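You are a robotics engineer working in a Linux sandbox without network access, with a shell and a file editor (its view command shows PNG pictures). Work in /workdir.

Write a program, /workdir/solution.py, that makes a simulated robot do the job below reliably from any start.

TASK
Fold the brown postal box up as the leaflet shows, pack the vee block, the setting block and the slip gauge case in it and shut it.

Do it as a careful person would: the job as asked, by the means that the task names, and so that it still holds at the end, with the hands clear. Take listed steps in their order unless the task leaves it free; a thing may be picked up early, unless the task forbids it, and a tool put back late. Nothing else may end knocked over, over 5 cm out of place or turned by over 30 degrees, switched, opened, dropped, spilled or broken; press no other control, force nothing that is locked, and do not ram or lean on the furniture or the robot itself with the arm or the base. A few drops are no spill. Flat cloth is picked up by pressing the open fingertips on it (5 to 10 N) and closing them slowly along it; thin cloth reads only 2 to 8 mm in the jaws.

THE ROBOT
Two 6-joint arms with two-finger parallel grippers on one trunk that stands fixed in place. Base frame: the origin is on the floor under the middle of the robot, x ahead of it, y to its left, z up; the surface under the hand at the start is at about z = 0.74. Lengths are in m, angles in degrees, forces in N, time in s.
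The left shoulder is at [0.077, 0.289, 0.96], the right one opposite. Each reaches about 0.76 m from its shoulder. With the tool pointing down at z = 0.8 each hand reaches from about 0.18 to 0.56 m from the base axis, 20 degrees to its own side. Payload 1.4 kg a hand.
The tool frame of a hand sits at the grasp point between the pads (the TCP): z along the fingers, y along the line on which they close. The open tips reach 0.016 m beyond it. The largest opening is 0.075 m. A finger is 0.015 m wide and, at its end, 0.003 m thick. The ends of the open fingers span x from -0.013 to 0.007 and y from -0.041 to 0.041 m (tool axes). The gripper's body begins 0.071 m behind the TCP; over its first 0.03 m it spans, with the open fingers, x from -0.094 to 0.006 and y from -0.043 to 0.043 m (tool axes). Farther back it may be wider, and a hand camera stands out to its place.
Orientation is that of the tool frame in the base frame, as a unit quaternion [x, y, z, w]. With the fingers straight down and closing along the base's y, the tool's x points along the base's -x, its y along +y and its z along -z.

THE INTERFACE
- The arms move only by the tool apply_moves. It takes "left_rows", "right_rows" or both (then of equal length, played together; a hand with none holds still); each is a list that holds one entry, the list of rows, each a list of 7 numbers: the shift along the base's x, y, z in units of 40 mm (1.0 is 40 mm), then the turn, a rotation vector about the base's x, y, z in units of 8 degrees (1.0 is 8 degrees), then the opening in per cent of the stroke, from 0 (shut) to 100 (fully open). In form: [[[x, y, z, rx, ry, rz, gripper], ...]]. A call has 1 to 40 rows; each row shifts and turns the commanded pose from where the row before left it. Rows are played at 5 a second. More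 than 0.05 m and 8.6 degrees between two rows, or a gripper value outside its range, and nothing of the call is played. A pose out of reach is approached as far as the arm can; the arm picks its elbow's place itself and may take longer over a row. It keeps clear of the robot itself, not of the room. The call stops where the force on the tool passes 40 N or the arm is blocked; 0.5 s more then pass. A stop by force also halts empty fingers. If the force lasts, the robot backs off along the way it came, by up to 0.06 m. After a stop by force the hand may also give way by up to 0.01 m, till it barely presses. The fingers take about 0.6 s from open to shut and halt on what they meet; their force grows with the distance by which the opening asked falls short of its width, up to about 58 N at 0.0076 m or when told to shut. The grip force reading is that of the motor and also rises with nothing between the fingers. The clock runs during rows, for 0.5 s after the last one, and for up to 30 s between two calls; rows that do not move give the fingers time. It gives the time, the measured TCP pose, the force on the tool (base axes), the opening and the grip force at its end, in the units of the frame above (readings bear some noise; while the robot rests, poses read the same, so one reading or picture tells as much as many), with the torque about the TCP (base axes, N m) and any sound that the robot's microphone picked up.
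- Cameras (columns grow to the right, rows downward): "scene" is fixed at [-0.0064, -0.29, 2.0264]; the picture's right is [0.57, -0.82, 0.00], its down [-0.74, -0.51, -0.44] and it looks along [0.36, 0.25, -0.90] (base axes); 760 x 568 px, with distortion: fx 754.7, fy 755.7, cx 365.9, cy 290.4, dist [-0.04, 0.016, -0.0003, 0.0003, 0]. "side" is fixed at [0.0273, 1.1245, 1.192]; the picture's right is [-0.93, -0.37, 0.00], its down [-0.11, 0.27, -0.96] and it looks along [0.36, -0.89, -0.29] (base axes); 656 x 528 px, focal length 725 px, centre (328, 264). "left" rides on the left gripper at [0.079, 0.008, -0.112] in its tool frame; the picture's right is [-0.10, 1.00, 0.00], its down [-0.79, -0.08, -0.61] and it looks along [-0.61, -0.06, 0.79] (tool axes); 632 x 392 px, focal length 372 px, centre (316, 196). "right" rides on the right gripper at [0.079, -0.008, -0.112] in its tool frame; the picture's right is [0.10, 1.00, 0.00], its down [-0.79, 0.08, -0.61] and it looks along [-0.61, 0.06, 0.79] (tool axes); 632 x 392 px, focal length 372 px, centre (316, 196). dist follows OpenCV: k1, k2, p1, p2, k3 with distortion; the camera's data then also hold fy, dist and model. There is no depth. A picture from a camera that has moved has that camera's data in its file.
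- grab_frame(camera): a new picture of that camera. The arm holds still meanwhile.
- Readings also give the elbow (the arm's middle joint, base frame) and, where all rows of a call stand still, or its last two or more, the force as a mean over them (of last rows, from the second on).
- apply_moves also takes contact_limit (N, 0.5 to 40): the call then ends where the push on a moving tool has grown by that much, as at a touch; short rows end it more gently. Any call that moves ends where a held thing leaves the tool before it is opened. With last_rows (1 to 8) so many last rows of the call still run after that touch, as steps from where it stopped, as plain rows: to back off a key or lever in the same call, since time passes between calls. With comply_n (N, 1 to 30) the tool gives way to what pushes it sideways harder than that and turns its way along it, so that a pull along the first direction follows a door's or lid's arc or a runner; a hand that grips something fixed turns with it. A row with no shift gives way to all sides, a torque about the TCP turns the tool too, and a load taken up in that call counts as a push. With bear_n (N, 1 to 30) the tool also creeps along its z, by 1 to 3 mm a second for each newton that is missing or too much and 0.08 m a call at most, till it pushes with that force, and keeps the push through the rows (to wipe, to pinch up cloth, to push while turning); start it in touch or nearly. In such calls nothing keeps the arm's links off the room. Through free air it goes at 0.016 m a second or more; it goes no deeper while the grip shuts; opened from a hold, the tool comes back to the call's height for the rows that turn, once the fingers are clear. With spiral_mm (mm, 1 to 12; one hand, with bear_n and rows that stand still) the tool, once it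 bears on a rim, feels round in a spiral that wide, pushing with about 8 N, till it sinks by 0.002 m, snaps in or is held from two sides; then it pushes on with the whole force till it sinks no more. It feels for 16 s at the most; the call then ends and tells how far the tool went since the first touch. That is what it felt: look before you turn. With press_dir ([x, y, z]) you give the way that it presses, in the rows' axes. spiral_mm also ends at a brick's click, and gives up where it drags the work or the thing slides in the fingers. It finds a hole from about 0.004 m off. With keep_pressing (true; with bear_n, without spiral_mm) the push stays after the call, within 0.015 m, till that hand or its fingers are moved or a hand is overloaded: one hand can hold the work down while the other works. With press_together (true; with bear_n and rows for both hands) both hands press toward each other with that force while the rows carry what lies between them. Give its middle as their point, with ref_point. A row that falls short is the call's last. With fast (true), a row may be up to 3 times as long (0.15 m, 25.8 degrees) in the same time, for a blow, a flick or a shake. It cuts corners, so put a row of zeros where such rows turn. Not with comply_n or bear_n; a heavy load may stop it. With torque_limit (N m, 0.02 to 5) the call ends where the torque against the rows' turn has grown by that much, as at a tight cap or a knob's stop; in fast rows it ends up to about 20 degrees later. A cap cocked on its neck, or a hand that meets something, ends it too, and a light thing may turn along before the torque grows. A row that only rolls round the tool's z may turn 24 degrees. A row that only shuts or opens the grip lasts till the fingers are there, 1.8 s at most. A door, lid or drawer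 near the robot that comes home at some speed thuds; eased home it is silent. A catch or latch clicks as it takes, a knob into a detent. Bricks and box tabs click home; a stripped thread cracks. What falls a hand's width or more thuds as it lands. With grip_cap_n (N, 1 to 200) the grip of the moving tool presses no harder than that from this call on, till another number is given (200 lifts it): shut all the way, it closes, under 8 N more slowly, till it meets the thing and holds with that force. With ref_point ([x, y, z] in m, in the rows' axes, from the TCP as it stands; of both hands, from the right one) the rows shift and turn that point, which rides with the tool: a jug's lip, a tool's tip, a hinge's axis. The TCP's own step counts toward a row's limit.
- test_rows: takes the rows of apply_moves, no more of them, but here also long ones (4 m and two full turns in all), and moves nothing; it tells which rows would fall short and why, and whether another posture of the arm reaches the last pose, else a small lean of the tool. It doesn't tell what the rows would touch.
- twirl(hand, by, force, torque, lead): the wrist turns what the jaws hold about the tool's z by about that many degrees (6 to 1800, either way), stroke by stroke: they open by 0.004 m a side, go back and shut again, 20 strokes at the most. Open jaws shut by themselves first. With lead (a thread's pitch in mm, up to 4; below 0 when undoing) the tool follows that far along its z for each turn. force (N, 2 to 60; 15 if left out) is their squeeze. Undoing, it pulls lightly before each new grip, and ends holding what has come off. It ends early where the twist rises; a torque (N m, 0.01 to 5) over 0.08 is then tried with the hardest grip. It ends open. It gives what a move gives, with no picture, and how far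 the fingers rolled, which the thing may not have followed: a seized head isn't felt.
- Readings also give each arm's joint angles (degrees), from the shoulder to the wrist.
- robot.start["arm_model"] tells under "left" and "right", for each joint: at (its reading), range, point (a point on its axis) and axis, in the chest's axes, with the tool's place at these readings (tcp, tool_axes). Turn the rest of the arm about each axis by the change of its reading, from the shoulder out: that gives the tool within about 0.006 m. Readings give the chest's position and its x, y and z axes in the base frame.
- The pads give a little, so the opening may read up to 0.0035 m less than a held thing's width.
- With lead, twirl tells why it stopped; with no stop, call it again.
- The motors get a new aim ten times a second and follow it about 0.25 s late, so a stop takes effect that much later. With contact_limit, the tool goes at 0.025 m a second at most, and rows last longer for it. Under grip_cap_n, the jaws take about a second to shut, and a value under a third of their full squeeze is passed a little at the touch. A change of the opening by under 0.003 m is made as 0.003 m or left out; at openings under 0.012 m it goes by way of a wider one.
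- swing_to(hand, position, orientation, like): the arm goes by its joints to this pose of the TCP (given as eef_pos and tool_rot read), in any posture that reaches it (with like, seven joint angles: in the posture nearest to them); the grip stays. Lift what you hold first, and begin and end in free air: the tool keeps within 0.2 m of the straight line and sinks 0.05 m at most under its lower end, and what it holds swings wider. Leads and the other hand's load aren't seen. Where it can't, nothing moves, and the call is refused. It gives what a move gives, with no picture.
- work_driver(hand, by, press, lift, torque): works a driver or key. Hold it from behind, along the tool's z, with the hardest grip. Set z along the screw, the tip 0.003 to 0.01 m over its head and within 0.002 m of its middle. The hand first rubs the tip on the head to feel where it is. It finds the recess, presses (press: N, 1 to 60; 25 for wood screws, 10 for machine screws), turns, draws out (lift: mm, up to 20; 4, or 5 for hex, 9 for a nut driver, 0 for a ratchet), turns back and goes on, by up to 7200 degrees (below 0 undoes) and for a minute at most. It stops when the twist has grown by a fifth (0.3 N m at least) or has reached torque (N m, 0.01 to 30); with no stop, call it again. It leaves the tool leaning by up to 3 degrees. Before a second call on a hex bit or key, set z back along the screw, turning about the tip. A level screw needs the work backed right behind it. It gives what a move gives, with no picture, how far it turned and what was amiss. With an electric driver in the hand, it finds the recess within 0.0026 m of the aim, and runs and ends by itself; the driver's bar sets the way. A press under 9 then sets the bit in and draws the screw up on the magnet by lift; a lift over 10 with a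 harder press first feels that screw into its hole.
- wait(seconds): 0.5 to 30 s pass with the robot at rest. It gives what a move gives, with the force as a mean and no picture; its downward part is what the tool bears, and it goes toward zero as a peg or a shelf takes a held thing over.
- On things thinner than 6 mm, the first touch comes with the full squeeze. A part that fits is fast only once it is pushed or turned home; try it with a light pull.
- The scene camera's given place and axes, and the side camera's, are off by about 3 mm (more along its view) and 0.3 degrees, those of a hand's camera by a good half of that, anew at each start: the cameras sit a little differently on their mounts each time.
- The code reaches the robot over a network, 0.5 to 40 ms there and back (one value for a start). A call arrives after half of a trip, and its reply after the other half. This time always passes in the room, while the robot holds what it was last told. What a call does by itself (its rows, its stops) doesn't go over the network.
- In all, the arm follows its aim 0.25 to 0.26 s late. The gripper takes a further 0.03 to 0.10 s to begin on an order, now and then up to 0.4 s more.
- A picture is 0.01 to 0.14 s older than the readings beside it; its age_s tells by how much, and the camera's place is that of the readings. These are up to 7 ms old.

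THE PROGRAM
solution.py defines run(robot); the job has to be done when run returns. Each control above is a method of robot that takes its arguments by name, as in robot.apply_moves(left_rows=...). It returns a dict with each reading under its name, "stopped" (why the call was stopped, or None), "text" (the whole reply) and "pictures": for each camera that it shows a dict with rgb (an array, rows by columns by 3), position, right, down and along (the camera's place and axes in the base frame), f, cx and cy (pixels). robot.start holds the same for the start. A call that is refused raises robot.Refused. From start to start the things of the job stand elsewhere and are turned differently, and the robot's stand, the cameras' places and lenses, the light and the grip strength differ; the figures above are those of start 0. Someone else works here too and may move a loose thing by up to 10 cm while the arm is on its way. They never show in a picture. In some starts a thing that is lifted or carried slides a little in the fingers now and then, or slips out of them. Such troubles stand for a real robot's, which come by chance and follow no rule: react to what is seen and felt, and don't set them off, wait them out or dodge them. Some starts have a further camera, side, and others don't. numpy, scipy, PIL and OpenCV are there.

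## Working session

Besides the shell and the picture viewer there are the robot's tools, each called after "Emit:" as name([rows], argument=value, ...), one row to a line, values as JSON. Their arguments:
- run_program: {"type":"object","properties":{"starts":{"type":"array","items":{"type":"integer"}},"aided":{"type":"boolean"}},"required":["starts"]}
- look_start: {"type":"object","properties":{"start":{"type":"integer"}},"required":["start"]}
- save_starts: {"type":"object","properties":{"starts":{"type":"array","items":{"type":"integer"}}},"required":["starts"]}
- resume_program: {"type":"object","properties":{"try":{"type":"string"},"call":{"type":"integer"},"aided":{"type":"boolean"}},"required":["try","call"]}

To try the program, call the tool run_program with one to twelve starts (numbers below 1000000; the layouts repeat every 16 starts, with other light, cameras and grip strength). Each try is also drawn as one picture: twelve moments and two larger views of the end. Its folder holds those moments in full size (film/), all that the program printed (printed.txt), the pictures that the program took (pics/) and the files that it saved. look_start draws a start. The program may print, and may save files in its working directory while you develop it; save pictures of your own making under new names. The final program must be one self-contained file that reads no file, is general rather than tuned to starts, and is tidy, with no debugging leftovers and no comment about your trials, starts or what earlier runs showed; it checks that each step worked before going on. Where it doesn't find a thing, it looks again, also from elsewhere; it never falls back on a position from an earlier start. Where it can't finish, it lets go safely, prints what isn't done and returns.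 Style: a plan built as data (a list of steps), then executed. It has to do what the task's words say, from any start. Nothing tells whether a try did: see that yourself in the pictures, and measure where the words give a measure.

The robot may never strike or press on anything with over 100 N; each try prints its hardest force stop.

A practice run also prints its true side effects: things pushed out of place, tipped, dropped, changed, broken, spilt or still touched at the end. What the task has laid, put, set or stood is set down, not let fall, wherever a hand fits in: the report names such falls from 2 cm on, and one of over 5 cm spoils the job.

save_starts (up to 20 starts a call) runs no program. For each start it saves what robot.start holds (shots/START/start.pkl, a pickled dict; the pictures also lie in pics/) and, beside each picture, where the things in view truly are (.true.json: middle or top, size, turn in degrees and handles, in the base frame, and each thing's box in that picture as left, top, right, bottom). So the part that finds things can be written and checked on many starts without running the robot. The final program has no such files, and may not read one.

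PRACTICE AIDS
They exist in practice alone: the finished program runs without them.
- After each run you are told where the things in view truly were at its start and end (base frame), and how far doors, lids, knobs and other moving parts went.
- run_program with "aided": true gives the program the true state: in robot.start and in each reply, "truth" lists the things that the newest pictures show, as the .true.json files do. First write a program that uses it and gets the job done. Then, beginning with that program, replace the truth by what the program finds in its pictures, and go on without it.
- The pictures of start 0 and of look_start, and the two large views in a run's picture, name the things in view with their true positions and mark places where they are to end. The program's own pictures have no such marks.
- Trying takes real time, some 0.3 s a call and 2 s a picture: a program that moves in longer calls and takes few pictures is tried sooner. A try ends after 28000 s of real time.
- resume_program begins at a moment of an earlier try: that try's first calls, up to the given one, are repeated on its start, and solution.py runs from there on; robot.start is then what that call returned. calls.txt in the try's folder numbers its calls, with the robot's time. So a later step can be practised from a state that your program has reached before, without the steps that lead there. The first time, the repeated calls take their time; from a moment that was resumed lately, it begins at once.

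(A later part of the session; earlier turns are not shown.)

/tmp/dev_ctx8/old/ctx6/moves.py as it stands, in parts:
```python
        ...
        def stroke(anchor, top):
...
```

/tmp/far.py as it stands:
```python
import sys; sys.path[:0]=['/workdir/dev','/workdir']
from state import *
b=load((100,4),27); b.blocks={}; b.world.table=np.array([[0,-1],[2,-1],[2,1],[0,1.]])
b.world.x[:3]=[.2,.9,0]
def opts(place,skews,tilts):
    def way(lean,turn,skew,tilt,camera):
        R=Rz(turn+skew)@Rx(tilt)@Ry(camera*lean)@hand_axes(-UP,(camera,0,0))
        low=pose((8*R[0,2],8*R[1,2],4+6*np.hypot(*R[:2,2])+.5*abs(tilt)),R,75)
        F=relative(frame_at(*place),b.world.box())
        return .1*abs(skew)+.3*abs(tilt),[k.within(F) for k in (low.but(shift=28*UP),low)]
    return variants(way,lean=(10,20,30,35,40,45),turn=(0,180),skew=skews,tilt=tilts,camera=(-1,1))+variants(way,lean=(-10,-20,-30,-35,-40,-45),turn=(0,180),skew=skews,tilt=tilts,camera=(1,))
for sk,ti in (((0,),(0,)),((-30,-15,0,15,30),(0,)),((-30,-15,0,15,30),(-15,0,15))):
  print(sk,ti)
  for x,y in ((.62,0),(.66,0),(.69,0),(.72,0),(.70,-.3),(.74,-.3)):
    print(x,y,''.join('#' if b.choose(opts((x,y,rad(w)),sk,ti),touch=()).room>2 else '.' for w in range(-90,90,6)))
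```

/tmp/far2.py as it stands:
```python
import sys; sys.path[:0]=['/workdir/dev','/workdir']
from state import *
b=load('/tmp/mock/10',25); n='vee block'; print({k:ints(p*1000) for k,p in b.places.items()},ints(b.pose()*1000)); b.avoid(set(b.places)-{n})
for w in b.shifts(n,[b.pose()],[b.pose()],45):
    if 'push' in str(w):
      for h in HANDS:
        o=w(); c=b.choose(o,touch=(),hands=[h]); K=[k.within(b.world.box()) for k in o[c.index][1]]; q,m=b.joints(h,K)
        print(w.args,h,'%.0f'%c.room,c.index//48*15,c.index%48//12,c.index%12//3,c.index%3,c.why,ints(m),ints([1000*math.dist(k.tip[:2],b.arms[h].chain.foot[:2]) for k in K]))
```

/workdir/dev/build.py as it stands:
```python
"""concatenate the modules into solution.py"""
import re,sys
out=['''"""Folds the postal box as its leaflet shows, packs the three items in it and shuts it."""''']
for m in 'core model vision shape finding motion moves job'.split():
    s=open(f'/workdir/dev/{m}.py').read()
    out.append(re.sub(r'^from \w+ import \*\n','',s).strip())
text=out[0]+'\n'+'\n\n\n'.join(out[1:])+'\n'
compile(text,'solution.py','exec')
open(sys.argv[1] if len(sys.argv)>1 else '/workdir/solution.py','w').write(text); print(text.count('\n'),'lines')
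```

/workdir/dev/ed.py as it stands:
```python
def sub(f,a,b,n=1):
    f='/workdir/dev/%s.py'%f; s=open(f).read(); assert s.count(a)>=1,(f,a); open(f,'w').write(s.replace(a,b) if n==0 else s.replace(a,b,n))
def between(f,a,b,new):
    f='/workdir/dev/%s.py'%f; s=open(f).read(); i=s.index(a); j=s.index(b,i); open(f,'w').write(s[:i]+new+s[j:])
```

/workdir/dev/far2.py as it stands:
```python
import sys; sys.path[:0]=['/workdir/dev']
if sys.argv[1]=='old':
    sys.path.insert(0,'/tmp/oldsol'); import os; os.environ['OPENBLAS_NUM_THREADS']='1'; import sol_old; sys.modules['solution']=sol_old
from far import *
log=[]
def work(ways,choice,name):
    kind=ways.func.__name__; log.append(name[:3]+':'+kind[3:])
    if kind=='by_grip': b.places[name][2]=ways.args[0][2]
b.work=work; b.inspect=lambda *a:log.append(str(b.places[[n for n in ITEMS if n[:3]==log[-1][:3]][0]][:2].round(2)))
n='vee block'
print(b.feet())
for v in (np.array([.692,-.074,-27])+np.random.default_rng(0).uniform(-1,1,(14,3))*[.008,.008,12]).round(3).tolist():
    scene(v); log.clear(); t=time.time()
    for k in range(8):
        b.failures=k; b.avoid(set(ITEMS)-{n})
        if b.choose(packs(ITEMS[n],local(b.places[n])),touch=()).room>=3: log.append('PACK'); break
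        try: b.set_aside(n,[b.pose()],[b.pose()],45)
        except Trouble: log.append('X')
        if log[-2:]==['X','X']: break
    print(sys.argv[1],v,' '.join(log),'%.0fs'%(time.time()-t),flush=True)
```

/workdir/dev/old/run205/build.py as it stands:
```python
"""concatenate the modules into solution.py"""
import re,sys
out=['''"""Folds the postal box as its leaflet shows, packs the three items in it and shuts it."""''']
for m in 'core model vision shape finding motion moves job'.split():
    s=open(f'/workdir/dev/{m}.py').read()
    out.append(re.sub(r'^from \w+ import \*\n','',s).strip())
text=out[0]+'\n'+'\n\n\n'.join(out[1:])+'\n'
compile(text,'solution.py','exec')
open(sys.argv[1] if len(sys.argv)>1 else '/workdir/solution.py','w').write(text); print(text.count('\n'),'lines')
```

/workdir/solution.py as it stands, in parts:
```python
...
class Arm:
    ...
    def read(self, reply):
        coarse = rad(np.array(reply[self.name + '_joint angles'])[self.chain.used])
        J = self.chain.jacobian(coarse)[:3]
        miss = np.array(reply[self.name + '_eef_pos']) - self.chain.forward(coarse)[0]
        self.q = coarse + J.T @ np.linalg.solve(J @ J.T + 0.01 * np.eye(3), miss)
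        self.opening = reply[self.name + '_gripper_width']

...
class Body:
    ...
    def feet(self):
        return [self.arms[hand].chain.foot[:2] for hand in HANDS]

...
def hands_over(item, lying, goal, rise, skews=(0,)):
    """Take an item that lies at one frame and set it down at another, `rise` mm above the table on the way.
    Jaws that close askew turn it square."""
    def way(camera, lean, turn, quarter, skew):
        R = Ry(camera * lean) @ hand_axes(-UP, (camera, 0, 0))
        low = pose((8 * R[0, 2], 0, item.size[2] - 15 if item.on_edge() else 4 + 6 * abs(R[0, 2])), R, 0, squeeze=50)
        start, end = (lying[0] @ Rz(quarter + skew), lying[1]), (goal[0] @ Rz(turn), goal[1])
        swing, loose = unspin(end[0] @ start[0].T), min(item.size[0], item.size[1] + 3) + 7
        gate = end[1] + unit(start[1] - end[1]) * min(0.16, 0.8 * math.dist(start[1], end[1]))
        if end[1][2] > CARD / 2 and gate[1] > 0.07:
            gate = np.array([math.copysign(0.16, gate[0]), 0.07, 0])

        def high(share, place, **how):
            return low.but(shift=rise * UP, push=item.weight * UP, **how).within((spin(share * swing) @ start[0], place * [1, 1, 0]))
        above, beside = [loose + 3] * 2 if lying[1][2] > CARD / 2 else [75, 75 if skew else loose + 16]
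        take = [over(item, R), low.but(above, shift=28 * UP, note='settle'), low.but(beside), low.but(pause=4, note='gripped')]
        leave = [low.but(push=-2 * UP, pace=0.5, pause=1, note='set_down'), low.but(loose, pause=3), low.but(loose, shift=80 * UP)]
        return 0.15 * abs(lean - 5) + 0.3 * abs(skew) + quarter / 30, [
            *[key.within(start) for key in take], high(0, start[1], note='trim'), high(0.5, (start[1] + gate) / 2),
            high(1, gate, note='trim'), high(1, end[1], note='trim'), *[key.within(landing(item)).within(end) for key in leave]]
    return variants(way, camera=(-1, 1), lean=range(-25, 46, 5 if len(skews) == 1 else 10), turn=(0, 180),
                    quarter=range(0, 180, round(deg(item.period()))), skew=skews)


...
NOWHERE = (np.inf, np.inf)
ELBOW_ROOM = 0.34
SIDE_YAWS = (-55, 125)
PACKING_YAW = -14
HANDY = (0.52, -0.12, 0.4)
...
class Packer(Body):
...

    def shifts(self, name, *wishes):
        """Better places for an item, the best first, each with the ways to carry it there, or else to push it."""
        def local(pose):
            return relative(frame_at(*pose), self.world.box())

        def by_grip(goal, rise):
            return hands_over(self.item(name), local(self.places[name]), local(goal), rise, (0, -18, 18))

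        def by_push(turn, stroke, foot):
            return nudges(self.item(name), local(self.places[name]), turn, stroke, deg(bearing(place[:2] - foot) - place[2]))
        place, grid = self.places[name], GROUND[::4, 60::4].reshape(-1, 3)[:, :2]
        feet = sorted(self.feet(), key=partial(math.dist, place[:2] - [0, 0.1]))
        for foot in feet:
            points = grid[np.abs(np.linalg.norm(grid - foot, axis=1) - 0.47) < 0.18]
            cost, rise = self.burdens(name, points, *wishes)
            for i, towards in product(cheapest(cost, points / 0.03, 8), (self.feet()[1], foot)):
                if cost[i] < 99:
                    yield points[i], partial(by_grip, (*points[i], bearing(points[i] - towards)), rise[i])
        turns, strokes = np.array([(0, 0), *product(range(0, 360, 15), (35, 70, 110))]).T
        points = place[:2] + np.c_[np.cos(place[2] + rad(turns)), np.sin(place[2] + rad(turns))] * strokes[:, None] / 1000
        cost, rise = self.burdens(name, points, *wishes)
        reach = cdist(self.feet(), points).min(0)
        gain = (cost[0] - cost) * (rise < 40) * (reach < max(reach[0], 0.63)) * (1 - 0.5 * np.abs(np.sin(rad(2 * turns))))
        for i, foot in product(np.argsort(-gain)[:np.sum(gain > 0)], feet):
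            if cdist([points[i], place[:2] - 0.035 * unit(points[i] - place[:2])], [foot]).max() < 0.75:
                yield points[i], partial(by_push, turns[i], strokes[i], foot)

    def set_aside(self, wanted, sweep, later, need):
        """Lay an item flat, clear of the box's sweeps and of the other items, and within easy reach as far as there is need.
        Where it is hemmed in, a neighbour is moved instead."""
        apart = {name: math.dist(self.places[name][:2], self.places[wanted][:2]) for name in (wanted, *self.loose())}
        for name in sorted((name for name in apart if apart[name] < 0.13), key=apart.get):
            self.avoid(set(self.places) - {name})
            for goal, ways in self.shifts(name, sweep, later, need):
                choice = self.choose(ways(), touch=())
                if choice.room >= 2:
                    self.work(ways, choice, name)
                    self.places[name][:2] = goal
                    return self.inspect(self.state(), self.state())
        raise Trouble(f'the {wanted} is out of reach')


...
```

```bash
cd /workdir/dev; python3 - <<'E'
from ed import *
sub('job',"""        reach = cdist(self.feet(), points).min(0)
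        gain = (cost[0] - cost) * (rise < 40) * (reach < max(reach[0], 0.63))""","""        reach = cdist(self.feet(), points).min(0) + VEER * strokes / 1000
        gain = (cost[0] - cost) * (rise < 40) * (reach < max(reach[0], 0.66))""")
sub('job',"ELBOW_ROOM = 0.34\n","ELBOW_ROOM = 0.34\nVEER = 0.3\n")
sub('moves',"lean=range(-25, 46, 5 if len(skews) == 1 else 10)","lean=range(-25, 46, 5) if len(skews) == 1 else range(-25, 56, 10)")
E
cd ..; python3 dev/build.py; awk 'length>140' solution.py; timeout 100 python3 dev/far.py | grep "]] 1"; python3 - <<'E'
s=open('dev/far2.py').read(); i=s.index('for v in ('); j=s.index('\n',i)
open('dev/far2.py','w').write(s[:i]+"for v in [(.69,-.073,-31),(.692,-.068,-17),(.694,-.07,-26),(.718,-.14,42),(.74,-.207,35),(.742,-.242,28),(.763,-.211,34),(.722,.026,140),(.73,.03,130),(.74,-.03,0),(.72,0,96),(.72,-.02,20),(.68,.03,-40)]:"+s[j:])
E
timeout 150 python3 dev/far2.py old > /tmp/o.txt & timeout 150 python3 dev/far2.py new; wait; cat /tmp/o.txt
```

```text
2383 lines
(0.722, 0.026, 140) [[0.716 0.738]] 1 [(0, -3.4, 'left'), (-18, -5.4, 'right'), (18, -1.6, 'left'), (45, -7.1, 'left')] 0.1
(0.69, -0.065, -25) [[0.728 0.673]] 1 [(0, -8.5, 'right'), (-18, -2.7, 'right'), (18, -3.1, 'right'), (45, 5.2, 'right')] 0.1
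(0.718, -0.14, 42) [[0.791 0.677]] 1 [(0, -0.4, 'right'), (-18, -0.4, 'right'), (18, -8.8, 'right'), (45, -1.1, 'right')] 0.1
(0.74, -0.207, 35) [[0.848 0.686]] 1 [(0, -1.5, 'right'), (-18, -2.1, 'right'), (18, -11.2, 'right'), (45, -3.1, 'right')] 0.1
(0.742, -0.242, 28) [[0.871 0.684]] 1 [(0, -3.8, 'right'), (-18, -1.5, 'right'), (18, -8.6, 'right'), (45, -3.5, 'right')] 0.1
(0.763, -0.211, 34) [[0.869 0.709]] 1 [(0, -5.4, 'right'), (-18, -4.8, 'right'), (18, -15.2, 'right'), (45, -2.2, 'right')] 0.1
[array([0.06  , 0.2997]), array([ 0.06  , -0.3003])]
new (0.69, -0.073, -31) vee:push [ 0.64 -0.02] PACK 5s
new (0.692, -0.068, -17) vee:push [ 0.69 -0.18] PACK 5s
new (0.694, -0.07, -26) vee:push [ 0.67 -0.18] PACK 5s
new (0.718, -0.14, 42) sli:grip [ 0.46 -0.11] vee:push [ 0.64 -0.06] PACK 11s
new (0.74, -0.207, 35) X X 13s
new (0.742, -0.242, 28) X X 13s
new (0.763, -0.211, 34) X X 12s
new (0.722, 0.026, 140) vee:push [ 0.68 -0.07] vee:push [ 0.62 -0.03] PACK 10s
new (0.73, 0.03, 130) X X 11s
new (0.74, -0.03, 0) X X 10s
new (0.72, 0, 96) vee:push [ 0.71 -0.07] vee:push [ 0.7 -0.1] vee:grip [ 0.46 -0.11] PACK 10s
new (0.72, -0.02, 20) vee:push [ 0.71 -0.05] vee:push [0.68 0.05] vee:push [0.64 0.04] vee:grip [ 0.48 -0.11] PACK 18s
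new (0.68, 0.03, -40) vee:push [ 0.64 -0.02] PACK 5s
[array([0.06  , 0.2997]), array([ 0.06  , -0.3003])]
old (0.69, -0.073, -31) vee:push [ 0.69 -0.18] vee:grip [ 0.46 -0.11] PACK 4s
old (0.692, -0.068, -17) vee:push [ 0.69 -0.18] PACK 5s
old (0.694, -0.07, -26) vee:push [ 0.67 -0.18] PACK 4s
old (0.718, -0.14, 42) vee:push [ 0.71 -0.25] vee:grip [ 0.46 -0.11] PACK 6s
old (0.74, -0.207, 35) vee:push [ 0.72 -0.14] vee:push [ 0.7  -0.25] PACK 11s
old (0.742, -0.242, 28) vee:push [ 0.73 -0.17] vee:push [ 0.71 -0.14] PACK 11s
old (0.763, -0.211, 34) X X 11s
old (0.722, 0.026, 140) vee:push [ 0.68 -0.07] vee:push [ 0.64 -0.02] PACK 8s
old (0.73, 0.03, 130) vee:push [ 0.72 -0.04] vee:push [ 0.72 -0.07] vee:push [0.67 0.03] vee:push [0.65 0.  ] vee:grip [ 0.46 -0.11] PACK 20s
old (0.74, -0.03, 0) X X 10s
old (0.72, 0, 96) vee:push [ 0.71 -0.07] vee:push [ 0.72 -0.18] vee:push [ 0.71 -0.25] PACK 14s
old (0.72, -0.02, 20) vee:push [ 0.71 -0.05] vee:push [ 0.72 -0.09] vee:push [ 0.73 -0.2 ] vee:push [ 0.71 -0.17] PACK 21s
old (0.68, 0.03, -40) vee:push [ 0.64 -0.02] PACK 4s
```

```bash
cd /workdir/dev; python3 - <<'E'
from ed import *
sub('job',"VEER = 0.3\n","VEERS = (0.4, 0)\n")
sub('moves',"lean=range(-25, 46, 5) if len(skews) == 1 else range(-25, 56, 10)","lean=range(-25, 46, 5 if len(skews) == 1 else 10)")
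sub('job',"+ VEER * strokes","+ veer * strokes")
sub('job','''    def shifts(self, name, *wishes):
        """Better places for an item, the best first, each with the ways to carry it there, or else to push it."""''','''    def shifts(self, name, veer, *wishes):
        """Better places for an item, the best first, each with the ways to carry it there, or else to push it.
        No push may lose reach, though the item veer outward by that share of the stroke."""''')
sub('job',"        for name in sorted((name for name in apart if apart[name] < 0.13), key=apart.get):","        for veer, name in product(VEERS, sorted((name for name in apart if apart[name] < 0.115), key=apart.get)):")
sub('job',"self.shifts(name, sweep, later, need)","self.shifts(name, veer, sweep, later, need)")
E
cd ..; python3 dev/build.py; awk 'length>140' solution.py; diff dev/old/run204/solution.py solution.py; sed -i 's/,(.68,.03,-40)\]:/,(.68,.03,-40)][int(sys.argv[2])::2]:/' dev/far2.py; timeout 130 python3 dev/far2.py new 0 > /tmp/o.txt & timeout 130 python3 dev/far2.py new 1; wait; cat /tmp/o.txt; cp solution.py dev/*.py dev/old/run205/
```

```text
2384 lines
1781a1782
> VEERS = (0.4, 0)
2146,2147c2147,2149
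<     def shifts(self, name, *wishes):
<         """Better places for an item, the best first, each with the ways to carry it there, or else to push it."""
---
>     def shifts(self, name, veer, *wishes):
>         """Better places for an item, the best first, each with the ways to carry it there, or else to push it.
>         No push may lose reach, though the item veer outward by that share of the stroke."""
2167c2169,2170
<         gain = (cost[0] - cost) * (rise < 40) * (1 - 0.5 * np.abs(np.sin(rad(2 * turns))))
---
>         reach = cdist(self.feet(), points).min(0) + veer * strokes / 1000
>         gain = (cost[0] - cost) * (rise < 40) * (reach < max(reach[0], 0.66)) * (1 - 0.5 * np.abs(np.sin(rad(2 * turns))))
2172,2181c2175,2187
<     def set_aside(self, name, sweep, later, need):
<         """Lay an item flat, clear of the box's sweeps and of the other items, and within easy reach as far as there is need."""
<         self.avoid(set(self.places) - {name})
<         for goal, ways in self.shifts(name, sweep, later, need):
<             choice = self.choose(ways(), touch=())
<             if choice.room >= 2:
<                 self.work(ways, choice, name)
<                 self.places[name][:2] = goal
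<                 return self.inspect(self.state(), self.state())
<         raise Trouble(f'the {name} is out of reach')
---
>     def set_aside(self, wanted, sweep, later, need):
>         """Lay an item flat, clear of the box's sweeps and of the other items, and within easy reach as far as there is need.
>         Where it is hemmed in, a neighbour is moved instead."""
>         apart = {name: math.dist(self.places[name][:2], self.places[wanted][:2]) for name in (wanted, *self.loose())}
>         for veer, name in product(VEERS, sorted((name for name in apart if apart[name] < 0.115), key=apart.get)):
>             self.avoid(set(self.places) - {name})
>             for goal, ways in self.shifts(name, veer, sweep, later, need):
>                 choice = self.choose(ways(), touch=())
>                 if choice.room >= 2:
>                     self.work(ways, choice, name)
>                     self.places[name][:2] = goal
>                     return self.inspect(self.state(), self.state())
>         raise Trouble(f'the {wanted} is out of reach')
[array([0.06  , 0.2997]), array([ 0.06  , -0.3003])]
new (0.692, -0.068, -17) vee:push [ 0.66 -0.17] PACK 4s
new (0.718, -0.14, 42) sli:grip [ 0.46 -0.11] vee:push [ 0.64 -0.06] PACK 9s
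new (0.742, -0.242, 28) vee:push [ 0.73 -0.17] vee:push [ 0.71 -0.14] PACK 22s
new (0.722, 0.026, 140) vee:push [ 0.68 -0.07] vee:push [ 0.62 -0.03] PACK 9s
new (0.74, -0.03, 0) X X 17s
new (0.72, -0.02, 20) vee:push [ 0.71 -0.05] sli:grip [ 0.46 -0.11] vee:push [0.65 0.04] vee:grip [0.29 0.1 ] PACK 17s
[array([0.06  , 0.2997]), array([ 0.06  , -0.3003])]
new (0.69, -0.073, -31) vee:push [ 0.66 -0.18] PACK 4s
new (0.694, -0.07, -26) vee:push [ 0.67 -0.18] PACK 4s
new (0.74, -0.207, 35) vee:push [ 0.72 -0.14] sli:grip [ 0.46 -0.11] vee:push [ 0.65 -0.05] PACK 26s
new (0.763, -0.211, 34) X X 22s
new (0.73, 0.03, 130) vee:push [ 0.72 -0.04] vee:push [ 0.72 -0.07] sli:grip [ 0.46 -0.11] vee:push [0.65 0.01] vee:grip [ 0.61 -0.25] PACK 31s
new (0.72, 0, 96) vee:push [ 0.71 -0.07] vee:push [ 0.7 -0.1] vee:grip [ 0.46 -0.11] PACK 9s
new (0.68, 0.03, -40) vee:push [ 0.64 -0.02] PACK 4s
```

Emit:
run_program(starts=[91201,91202,91204,91205,91206,91208,91210,91211,91214,91215,91226,91242])

```text
start 91201: the program ran to its end; ended at 1206 s after 535 calls; force stops 1, the hardest at 40 N; side effects: none; picture: runs/206_start91201/film.png
truly, at the start (base frame, m): brown postal box middle [0.343, 0.082, 0.741], turned 138.0 degrees; vee block middle [0.474, 0.008, 0.752], turned 50.0 degrees; brown postal box inside top [0.342, 0.08, 0.743], turned 138.0 degrees; setting block middle [0.447, -0.17, 0.75], turned 129.0 degrees; slip gauge case middle [0.571, -0.044, 0.751], turned 41.0 degrees; brown postal box right side middle [0.268, 0.149, 0.741], turned to 0.0 degrees (shut 90.0, open 0.0); brown postal box back wall middle [0.282, 0.014, 0.741], turned to -0.0 degrees (shut 90.0, open 0.0); brown postal box front wall middle [0.403, 0.149,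 0.741], turned to -0.0 degrees (shut 90.0, open 0.0); brown postal box right back ear middle [0.208, 0.082, 0.741], turned to 0.0 degrees (shut 90.0, open 0.0); brown postal box right front ear middle [0.329, 0.217, 0.741], turned to 0.0 degrees (shut 90.0, open 0.0); brown postal box wall top middle [0.418, 0.166, 0.741], turned to 0.0 degrees (shut 90.0, open 0.0); brown postal box left side middle [0.418, 0.015, 0.741], turned to 0.0 degrees (shut 90.0, open 0.0); brown postal box inner wall middle [0.433, 0.182, 0.741], turned to 0.0 degrees (shut 90.0, open 0.0); brown postal box left lid wing middle [0.291, -0.112, 0.741], turned to 0.0 degrees (shut 90.0, open 0.0); brown postal box left back ear middle [0.358, -0.052, 0.741], turned to 0.0 degrees (shut 90.0, open 0.0); brown postal box left front ear middle [0.479, 0.083, 0.741], turned to 0.0 degrees (shut 90.0, open 0.0)
truly, at the end (base frame, m): brown postal box middle [0.397, 0.07, 0.741], turned -13.0 degrees; vee block middle [0.43, 0.035, 0.755], turned -12.0 degrees; brown postal box inside top [0.398, 0.071, 0.743], turned -13.0 degrees; setting block middle [0.365, 0.05, 0.753], turned 167.0 degrees; slip gauge case middle [0.404, 0.107, 0.754], turned -12.0 degrees; brown postal box left back ear middle [0.355, 0.149, 0.759], turned to 89.4 degrees (shut 90.0, open 0.0); box leaflet middle [0.606, 0.417, 0.873], turned -43.0 degrees; brown postal box back wall middle [0.413, 0.14, 0.761], turned to 86.9 degrees (shut 90.0, open 0.0); brown postal box left lid wing middle [0.324, 0.092, 0.762], turned to 93.0 degrees (shut 90.0, open 0.0); brown postal box left side middle [0.318, 0.088, 0.761], turned to 92.0 degrees (shut 90.0, open 0.0); brown postal box wall top middle [0.382, 0.003, 0.779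], turned to 90.1 degrees (shut 90.0, open 0.0); brown postal box lid middle [0.399, 0.076, 0.776], turned to 95.8 degrees (shut 90.0, open 0.0); brown postal box front wall middle [0.381, -0.001, 0.761], turned to 89.2 degrees (shut 90.0, open 0.0); brown postal box left front ear middle [0.326, 0.016, 0.759], turned to 89.5 degrees (shut 90.0, open 0.0); brown postal box inner wall middle [0.383, 0.006, 0.761], turned to 88.8 degrees (shut 90.0, open 0.0); brown postal box right side middle [0.477, 0.051, 0.761], turned to 90.4 degrees (shut 90.0, open 0.0)
truly, parts that move: brown postal box right side turns from 90 (shut) to 0 (open) degrees: 0 at the start, 0 to 151.7 on the way, 90.4 at the end; brown postal box back wall turns from 90 (shut) to 0 (open) degrees: -0 at the start, -0.2 to 90.7 on the way, 86.9 at the end; brown postal box front wall turns from 90 (shut) to 0 (open) degrees: -0 at the start, -0 to 90.7 on the way, 89.2 at the end; brown postal box right back ear turns from 90 (shut) to 0 (open) degrees: 0 at the start, -38 to 89.3 on the way, 89.3 at the end; brown postal box right front ear turns from 90 (shut) to 0 (open) degrees: 0 at the start, -40.1 to 90 on the way, 89.5 at the end; brown postal box wall top turns from 90 (shut) to 0 (open) degrees: 0 at the start, 0 to 98.2 on the way, 90.1 at the end; brown postal box left side turns from 90 (shut) to 0 (open) degrees: 0 at the start, -0.1 to 151.2 on the way, 92 at the end; brown postal box inner wall turns from 90 (shut) to 0 (open) degrees: 0 at the start, 0 to 111.8 on the way, 88.8 at the end
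fold the side- over: stopped in row 3 (left hand): the force on the tool passed its limit at 40 N (the readings are from after the stop); the commanded pose is now the measured one

start 91202: the program ran to its end; ended at 1251 s after 573 calls; force stops 0; side effects: none; picture: runs/206_start91202/film.png
truly, at the start (base frame, m): brown postal box middle [0.536, 0.079, 0.741], turned 134.0 degrees; vee block middle [0.641, -0.195, 0.752], turned 4.0 degrees; brown postal box inside top [0.535, 0.078, 0.743], turned 134.0 degrees; setting block middle [0.576, -0.114, 0.75], turned 121.0 degrees; slip gauge case middle [0.718, -0.002, 0.751], turned 96.0 degrees; brown postal box right back ear middle [0.402, 0.088, 0.741], turned to 0.0 degrees (shut 90.0, open 0.0); brown postal box right side middle [0.466, 0.151, 0.741], turned to 0.0 degrees (shut 90.0, open 0.0); brown postal box lid flap middle [0.352, -0.101, 0.741], turned to -0.0 degrees (shut 90.0, open 0.0); brown postal box right lid wing middle [0.345, 0.019, 0.741], turned to 0.0 degrees (shut 90.0, open 0.0); brown postal box lid middle [0.41, -0.044, 0.741], turned to -0.0 degrees (shut 90.0, open 0.0); brown postal box right front ear middle [0.532, 0.215, 0.741], turned to -0.0 degrees (shut 90.0, open 0.0); brown postal box left lid wing middle [0.472, -0.111, 0.741], turned to 0.0 degrees (shut 90.0, open 0.0); brown postal box back wall middle [0.471, 0.015, 0.741], turned to -0.0 degrees (shut 90.0, open 0.0); brown postal box front wall middle [0.601, 0.142, 0.741], turned to -0.0 degrees (shut 90.0, open 0.0); brown postal box wall top middle [0.617, 0.158, 0.741], turned to -0.0 degrees (shut 90.0, open 0.0); brown postal box left back ear middle [0.542, -0.056, 0.741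], turned to 0.0 degrees (shut 90.0, open 0.0)
truly, at the end (base frame, m): brown postal box middle [0.453, 0.07, 0.741], turned -13.0 degrees; vee block middle [0.481, 0.044, 0.755], turned -12.0 degrees; brown postal box inside top [0.453, 0.071, 0.743], turned -13.0 degrees; setting block middle [0.415, 0.048, 0.753], turned 166.0 degrees; slip gauge case middle [0.466, 0.108, 0.754], turned -13.0 degrees; brown postal box left back ear middle [0.411, 0.15, 0.759], turned to 89.4 degrees (shut 90.0, open 0.0); brown postal box back wall middle [0.47, 0.14, 0.761], turned to 86.9 degrees (shut 90.0, open 0.0); brown postal box left lid wing middle [0.381, 0.092, 0.762], turned to 98.4 degrees (shut 90.0, open 0.0); brown postal box left side middle [0.374, 0.088, 0.761], turned to 92.0 degrees (shut 90.0, open 0.0); brown postal box wall top middle [0.437, 0.003, 0.779], turned to 92.3 degrees (shut 90.0, open 0.0); brown postal box left front ear middle [0.381, 0.016, 0.759], turned to 89.5 degrees (shut 90.0, open 0.0); brown postal box front wall middle [0.436, 0.0, 0.761], turned to 89.2 degrees (shut 90.0, open 0.0); brown postal box lid middle [0.455, 0.077, 0.776], turned to 95.6 degrees (shut 90.0, open 0.0); brown postal box inner wall middle [0.438, 0.007, 0.76], turned to 86.6 degrees (shut 90.0, open 0.0); brown postal box right back ear middle [0.526, 0.123, 0.76], turned to 89.3 degrees (shut 90.0, open 0.0); brown postal box lid flap middle [0.439, 0.011, 0.759], turned to 83.8 degrees (shut 90.0, open 0.0)
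truly, parts that move: brown postal box right back ear turns from 90 (shut) to 0 (open) degrees: 0 at the start, -31.7 to 89.3 on the way, 89.3 at the end; brown postal box right side turns from 90 (shut) to 0 (open) degrees: 0 at the start, 0 to 147.7 on the way, 91.4 at the end; brown postal box lid flap turns from 90 (shut) to 0 (open) degrees: -0 at the start, -1.4 to 123.5 on the way, 83.8 at the end; brown postal box right lid wing turns from 90 (shut) to 0 (open) degrees: 0 at the start, 0 to 146.7 on the way, 98.5 at the end; brown postal box lid turns from 90 (shut) to 0 (open) degrees: -0 at the start, -0.8 to 95.6 on the way, 95.6 at the end; brown postal box right front ear turns from 90 (shut) to 0 (open) degrees: -0 at the start, -26.7 to 92.8 on the way, 89.5 at the end; brown postal box left lid wing turns from 90 (shut) to 0 (open) degrees: 0 at the start, -0.1 to 146.8 on the way, 98.4 at the end; brown postal box back wall turns from 90 (shut) to 0 (open) degrees: -0 at the start, -0.2 to 90.7 on the way, 86.9 at the end
pack the slip gauge case: stopped in row 5 (right hand): the held thing left the tool; the commanded pose is now the measured one

start 91204: the program ran to its end; ended at 1164 s after 514 calls; force stops 0; side effects: none; picture: runs/206_start91204/film.png
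truly, at the start (base frame, m): brown postal box middle [0.377, 0.148, 0.741], turned -55.0 degrees; vee block middle [0.652, -0.135, 0.752], turned -51.0 degrees; brown postal box inside top [0.378, 0.149, 0.743], turned -55.0 degrees; setting block middle [0.594, -0.062, 0.75], turned -152.0 degrees; slip gauge case middle [0.717, -0.023, 0.751], turned 67.0 degrees; brown postal box left side middle [0.319, 0.23, 0.741], turned to 0.0 degrees (shut 90.0, open 0.0); brown postal box left back ear middle [0.393, 0.282, 0.741], turned to 0.0 degrees (shut 90.0, open 0.0); brown postal box left front ear middle [0.244, 0.177, 0.741], turned to 0.0 degrees (shut 90.0, open 0.0); brown postal box back wall middle [0.451, 0.2, 0.741], turned to -0.0 degrees (shut 90.0, open 0.0); brown postal box front wall middle [0.303, 0.096, 0.741], turned to -0.0 degrees (shut 90.0, open 0.0); brown postal box right front ear middle [0.36, 0.013, 0.741], turned to 0.0 degrees (shut 90.0, open 0.0); brown postal box wall top middle [0.284, 0.083, 0.741], turned to 0.0 degrees (shut 90.0, open 0.0); brown postal box inner wall middle [0.266, 0.07, 0.741], turned to 0.0 degrees (shut 90.0, open 0.0); brown postal box right side middle [0.435, 0.066, 0.741], turned to 0.0 degrees (shut 90.0, open 0.0); brown postal box left lid wing middle [0.471, 0.326, 0.741], turned to 0.0 degrees (shut 90.0, open 0.0); brown postal box right back ear middle [0.508, 0.118, 0.741], turned to 0.0 degrees (shut 90.0, open 0.0)
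truly, at the end (base frame, m): brown postal box middle [0.398, 0.149, 0.741], turned -11.0 degrees; vee block middle [0.432, 0.12, 0.755], turned -102.0 degrees; brown postal box inside top [0.398, 0.151, 0.743], turned -11.0 degrees; setting block middle [0.363, 0.131, 0.753], turned 168.0 degrees; slip gauge case middle [0.405, 0.19, 0.754], turned -10.0 degrees; brown postal box left back ear middle [0.353, 0.228, 0.759], turned to 89.4 degrees (shut 90.0, open 0.0); brown postal box back wall middle [0.411, 0.221, 0.761], turned to 86.8 degrees (shut 90.0, open 0.0); brown postal box left lid wing middle [0.325, 0.168, 0.763], turned to 97.3 degrees (shut 90.0, open 0.0); brown postal box left side middle [0.318, 0.165, 0.761], turned to 92.0 degrees (shut 90.0, open 0.0); brown postal box lid middle [0.399, 0.156, 0.777], turned to 95.0 degrees (shut 90.0, open 0.0); brown postal box right back ear middle [0.469, 0.205, 0.76], turned to 89.2 degrees (shut 90.0, open 0.0); brown postal box right lid wing middle [0.472, 0.14, 0.763], turned to 98.2 degrees (shut 90.0, open 0.0); brown postal box left front ear middle [0.328, 0.093, 0.759], turned to 89.5 degrees (shut 90.0, open 0.0); brown postal box wall top middle [0.385, 0.082, 0.779], turned to 89.8 degrees (shut 90.0, open 0.0); brown postal box right side middle [0.478, 0.134, 0.761], turned to 89.6 degrees (shut 90.0, open 0.0); brown postal box lid flap middle [0.386, 0.09, 0.76], turned to 84.3 degrees (shut 90.0, open 0.0)
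truly, parts that move: brown postal box left side turns from 90 (shut) to 0 (open) degrees: 0 at the start, 0 to 150.1 on the way, 92 at the end; brown postal box left back ear turns from 90 (shut) to 0 (open) degrees: 0 at the start, -34 to 89.4 on the way, 89.4 at the end; brown postal box left front ear turns from 90 (shut) to 0 (open) degrees: 0 at the start, -35.7 to 93 on the way, 89.5 at the end; brown postal box back wall turns from 90 (shut) to 0 (open) degrees: -0 at the start, -0.1 to 90.7 on the way, 86.8 at the end; brown postal box front wall turns from 90 (shut) to 0 (open) degrees: -0 at the start, -0 to 90.8 on the way, 89.2 at the end; brown postal box right front ear turns from 90 (shut) to 0 (open) degrees: 0 at the start, -31.8 to 93.1 on the way, 89.5 at the end; brown postal box wall top turns from 90 (shut) to 0 (open) degrees: 0 at the start, 0 to 98.1 on the way, 89.8 at the end; brown postal box inner wall turns from 90 (shut) to 0 (open) degrees: 0 at the start, 0 to 112.5 on the way, 89.2 at the end
roll the inner wall over: the inner wall did not come down

start 91205: the program ran to its end; ended at 1304 s after 599 calls; force stops 1, the hardest at 40 N; side effects: none; picture: runs/206_start91205/film.png
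truly, at the start (base frame, m): brown postal box middle [0.327, 0.159, 0.741], turned 156.0 degrees; vee block middle [0.552, 0.074, 0.752], turned 115.0 degrees; brown postal box inside top [0.326, 0.157, 0.743], turned 156.0 degrees; setting block middle [0.387, -0.158, 0.75], turned -143.0 degrees; slip gauge case middle [0.68, 0.029, 0.751], turned -40.0 degrees; brown postal box front wall middle [0.364, 0.242, 0.741], turned to -0.0 degrees (shut 90.0, open 0.0); brown postal box wall top middle [0.373, 0.262, 0.741], turned to -0.0 degrees (shut 90.0, open 0.0); brown postal box left lid wing middle [0.338, -0.041, 0.741], turned to 0.0 degrees (shut 90.0, open 0.0); brown postal box inner wall middle [0.382, 0.283, 0.741], turned to 0.0 degrees (shut 90.0, open 0.0); brown postal box right front ear middle [0.272, 0.284, 0.741], turned to 0.0 degrees (shut 90.0, open 0.0); brown postal box lid flap middle [0.223, -0.076, 0.741], turned to 0.0 degrees (shut 90.0, open 0.0); brown postal box right side middle [0.235, 0.2, 0.741], turned to 0.0 degrees (shut 90.0, open 0.0); brown postal box lid middle [0.255, -0.002, 0.741], turned to -0.0 degrees (shut 90.0, open 0.0); brown postal box left front ear middle [0.456, 0.202, 0.741], turned to -0.0 degrees (shut 90.0, open 0.0); brown postal box left side middle [0.419, 0.118, 0.741], turned to 0.0 degrees (shut 90.0, open 0.0); brown postal box back wall middle [0.29, 0.076, 0.741], turned to -0.0 degrees (shut 90.0, open 0.0)
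truly, at the end (base frame, m): brown postal box middle [0.401, 0.052, 0.741], turned -13.0 degrees; vee block middle [0.43, 0.017, 0.755], turned 77.0 degrees; brown postal box inside top [0.402, 0.054, 0.743], turned -13.0 degrees; setting block middle [0.363, 0.031, 0.753], turned 167.0 degrees; slip gauge case middle [0.41, 0.087, 0.754], turned -13.0 degrees; box leaflet middle [0.566, 0.438, 0.873], turned -69.0 degrees; brown postal box left back ear middle [0.36, 0.132, 0.759], turned to 89.4 degrees (shut 90.0, open 0.0); brown postal box back wall middle [0.418, 0.123, 0.761], turned to 87.0 degrees (shut 90.0, open 0.0); brown postal box wall top middle [0.386, -0.015, 0.779], turned to 92.5 degrees (shut 90.0, open 0.0); brown postal box front wall middle [0.385, -0.018, 0.761], turned to 89.2 degrees (shut 90.0, open 0.0); brown postal box left front ear middle [0.33, -0.001, 0.759], turned to 89.5 degrees (shut 90.0, open 0.0); brown postal box inner wall middle [0.387, -0.011, 0.76], turned to 86.4 degrees (shut 90.0, open 0.0); brown postal box lid flap middle [0.388, -0.006, 0.758], turned to 83.5 degrees (shut 90.0, open 0.0); brown postal box left lid wing middle [0.33, 0.074, 0.762], turned to 97.9 degrees (shut 90.0, open 0.0); brown postal box right front ear middle [0.442, -0.028, 0.76], turned to 89.5 degrees (shut 90.0, open 0.0); brown postal box left side middle [0.323, 0.071, 0.761], turned to 92.0 degrees (shut 90.0, open 0.0)
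truly, parts that move: brown postal box front wall turns from 90 (shut) to 0 (open) degrees: -0 at the start, -0 to 90.7 on the way, 89.2 at the end; brown postal box wall top turns from 90 (shut) to 0 (open) degrees: -0 at the start, -0 to 97.9 on the way, 92.5 at the end; brown postal box left lid wing turns from 90 (shut) to 0 (open) degrees: 0 at the start, 0 to 142.7 on the way, 97.9 at the end; brown postal box inner wall turns from 90 (shut) to 0 (open) degrees: 0 at the start, 0 to 112.8 on the way, 86.4 at the end; brown postal box right front ear turns from 90 (shut) to 0 (open) degrees: 0 at the start, -23.7 to 93 on the way, 89.5 at the end; brown postal box lid flap turns from 90 (shut) to 0 (open) degrees: 0 at the start, -1.4 to 121.9 on the way, 83.5 at the end; brown postal box right side turns from 90 (shut) to 0 (open) degrees: 0 at the start, 0 to 144 on the way, 91.4 at the end; brown postal box lid turns from 90 (shut) to 0 (open) degrees: -0 at the start, -0.4 to 95.9 on the way, 95.9 at the end
haul the side+ up: stopped in row 7 (right hand): the force on the tool passed its limit at 40 N (the readings are from after the stop); the commanded pose is now the measured one

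start 91206: the program ran to its end; ended at 1146 s after 523 calls; force stops 0; side effects: none; picture: runs/206_start91206/film.png
truly, at the start (base frame, m): brown postal box middle [0.359, 0.158, 0.741], turned -47.0 degrees; vee block middle [0.534, 0.017, 0.752], turned -32.0 degrees; brown postal box inside top [0.36, 0.159, 0.743], turned -47.0 degrees; setting block middle [0.544, -0.197, 0.75], turned 86.0 degrees; slip gauge case middle [0.636, 0.139, 0.751], turned 136.0 degrees; brown postal box left side middle [0.29, 0.232, 0.741], turned to 0.0 degrees (shut 90.0, open 0.0); brown postal box back wall middle [0.425, 0.22, 0.741], turned to -0.0 degrees (shut 90.0, open 0.0); brown postal box left back ear middle [0.357, 0.293, 0.741], turned to 0.0 degrees (shut 90.0, open 0.0); brown postal box front wall middle [0.292, 0.096, 0.741], turned to -0.0 degrees (shut 90.0, open 0.0); brown postal box left front ear middle [0.223, 0.169, 0.741], turned to 0.0 degrees (shut 90.0, open 0.0); brown postal box right front ear middle [0.36, 0.022, 0.741], turned to 0.0 degrees (shut 90.0, open 0.0); brown postal box wall top middle [0.276, 0.081, 0.741], turned to 0.0 degrees (shut 90.0, open 0.0); brown postal box right side middle [0.427, 0.084, 0.741], turned to 0.0 degrees (shut 90.0, open 0.0); brown postal box inner wall middle [0.26, 0.066, 0.741], turned to 0.0 degrees (shut 90.0, open 0.0); brown postal box right back ear middle [0.493, 0.146, 0.741], turned to 0.0 degrees (shut 90.0, open 0.0); brown postal box lid middle [0.488, 0.278, 0.741], turned to 0.0 degrees (shut 90.0, open 0.0)
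truly, at the end (base frame, m): brown postal box middle [0.397, 0.089, 0.741], turned -14.0 degrees; vee block middle [0.427, 0.056, 0.755], turned -103.0 degrees; brown postal box inside top [0.398, 0.091, 0.743], turned -14.0 degrees; setting block middle [0.362, 0.07, 0.753], turned -14.0 degrees; slip gauge case middle [0.397, 0.132, 0.754], turned 166.0 degrees; brown postal box left back ear middle [0.356, 0.17, 0.759], turned to 89.4 degrees (shut 90.0, open 0.0); box leaflet middle [0.583, 0.497, 0.873], turned -49.0 degrees; brown postal box back wall middle [0.415, 0.16, 0.761], turned to 86.9 degrees (shut 90.0, open 0.0); brown postal box left lid wing middle [0.325, 0.112, 0.762], turned to 96.5 degrees (shut 90.0, open 0.0); brown postal box left side middle [0.319, 0.109, 0.761], turned to 92.0 degrees (shut 90.0, open 0.0); brown postal box lid middle [0.399, 0.096, 0.776], turned to 95.6 degrees (shut 90.0, open 0.0); brown postal box right back ear middle [0.471, 0.141, 0.76], turned to 89.3 degrees (shut 90.0, open 0.0); brown postal box wall top middle [0.381, 0.023, 0.779], turned to 92.7 degrees (shut 90.0, open 0.0); brown postal box front wall middle [0.38, 0.02, 0.761], turned to 89.2 degrees (shut 90.0, open 0.0); brown postal box left front ear middle [0.325, 0.037, 0.759], turned to 89.5 degrees (shut 90.0, open 0.0); brown postal box inner wall middle [0.382, 0.026, 0.76], turned to 86.3 degrees (shut 90.0, open 0.0)
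truly, parts that move: brown postal box left side turns from 90 (shut) to 0 (open) degrees: 0 at the start, 0 to 148 on the way, 92 at the end; brown postal box back wall turns from 90 (shut) to 0 (open) degrees: -0 at the start, -0.2 to 90.7 on the way, 86.9 at the end; brown postal box left back ear turns from 90 (shut) to 0 (open) degrees: 0 at the start, -27.3 to 89.4 on the way, 89.4 at the end; brown postal box front wall turns from 90 (shut) to 0 (open) degrees: -0 at the start, -0 to 90.8 on the way, 89.2 at the end; brown postal box left front ear turns from 90 (shut) to 0 (open) degrees: 0 at the start, -33.7 to 92.1 on the way, 89.5 at the end; brown postal box right front ear turns from 90 (shut) to 0 (open) degrees: 0 at the start, -33.9 to 90 on the way, 89.5 at the end; brown postal box wall top turns from 90 (shut) to 0 (open) degrees: 0 at the start, 0 to 98 on the way, 92.7 at the end; brown postal box right side turns from 90 (shut) to 0 (open) degrees: 0 at the start, 0 to 150.2 on the way, 90.8 at the end

start 91208: the program ran to its end; ended at 1272 s after 583 calls; force stops 0; side effects: none; picture: runs/206_start91208/film.png
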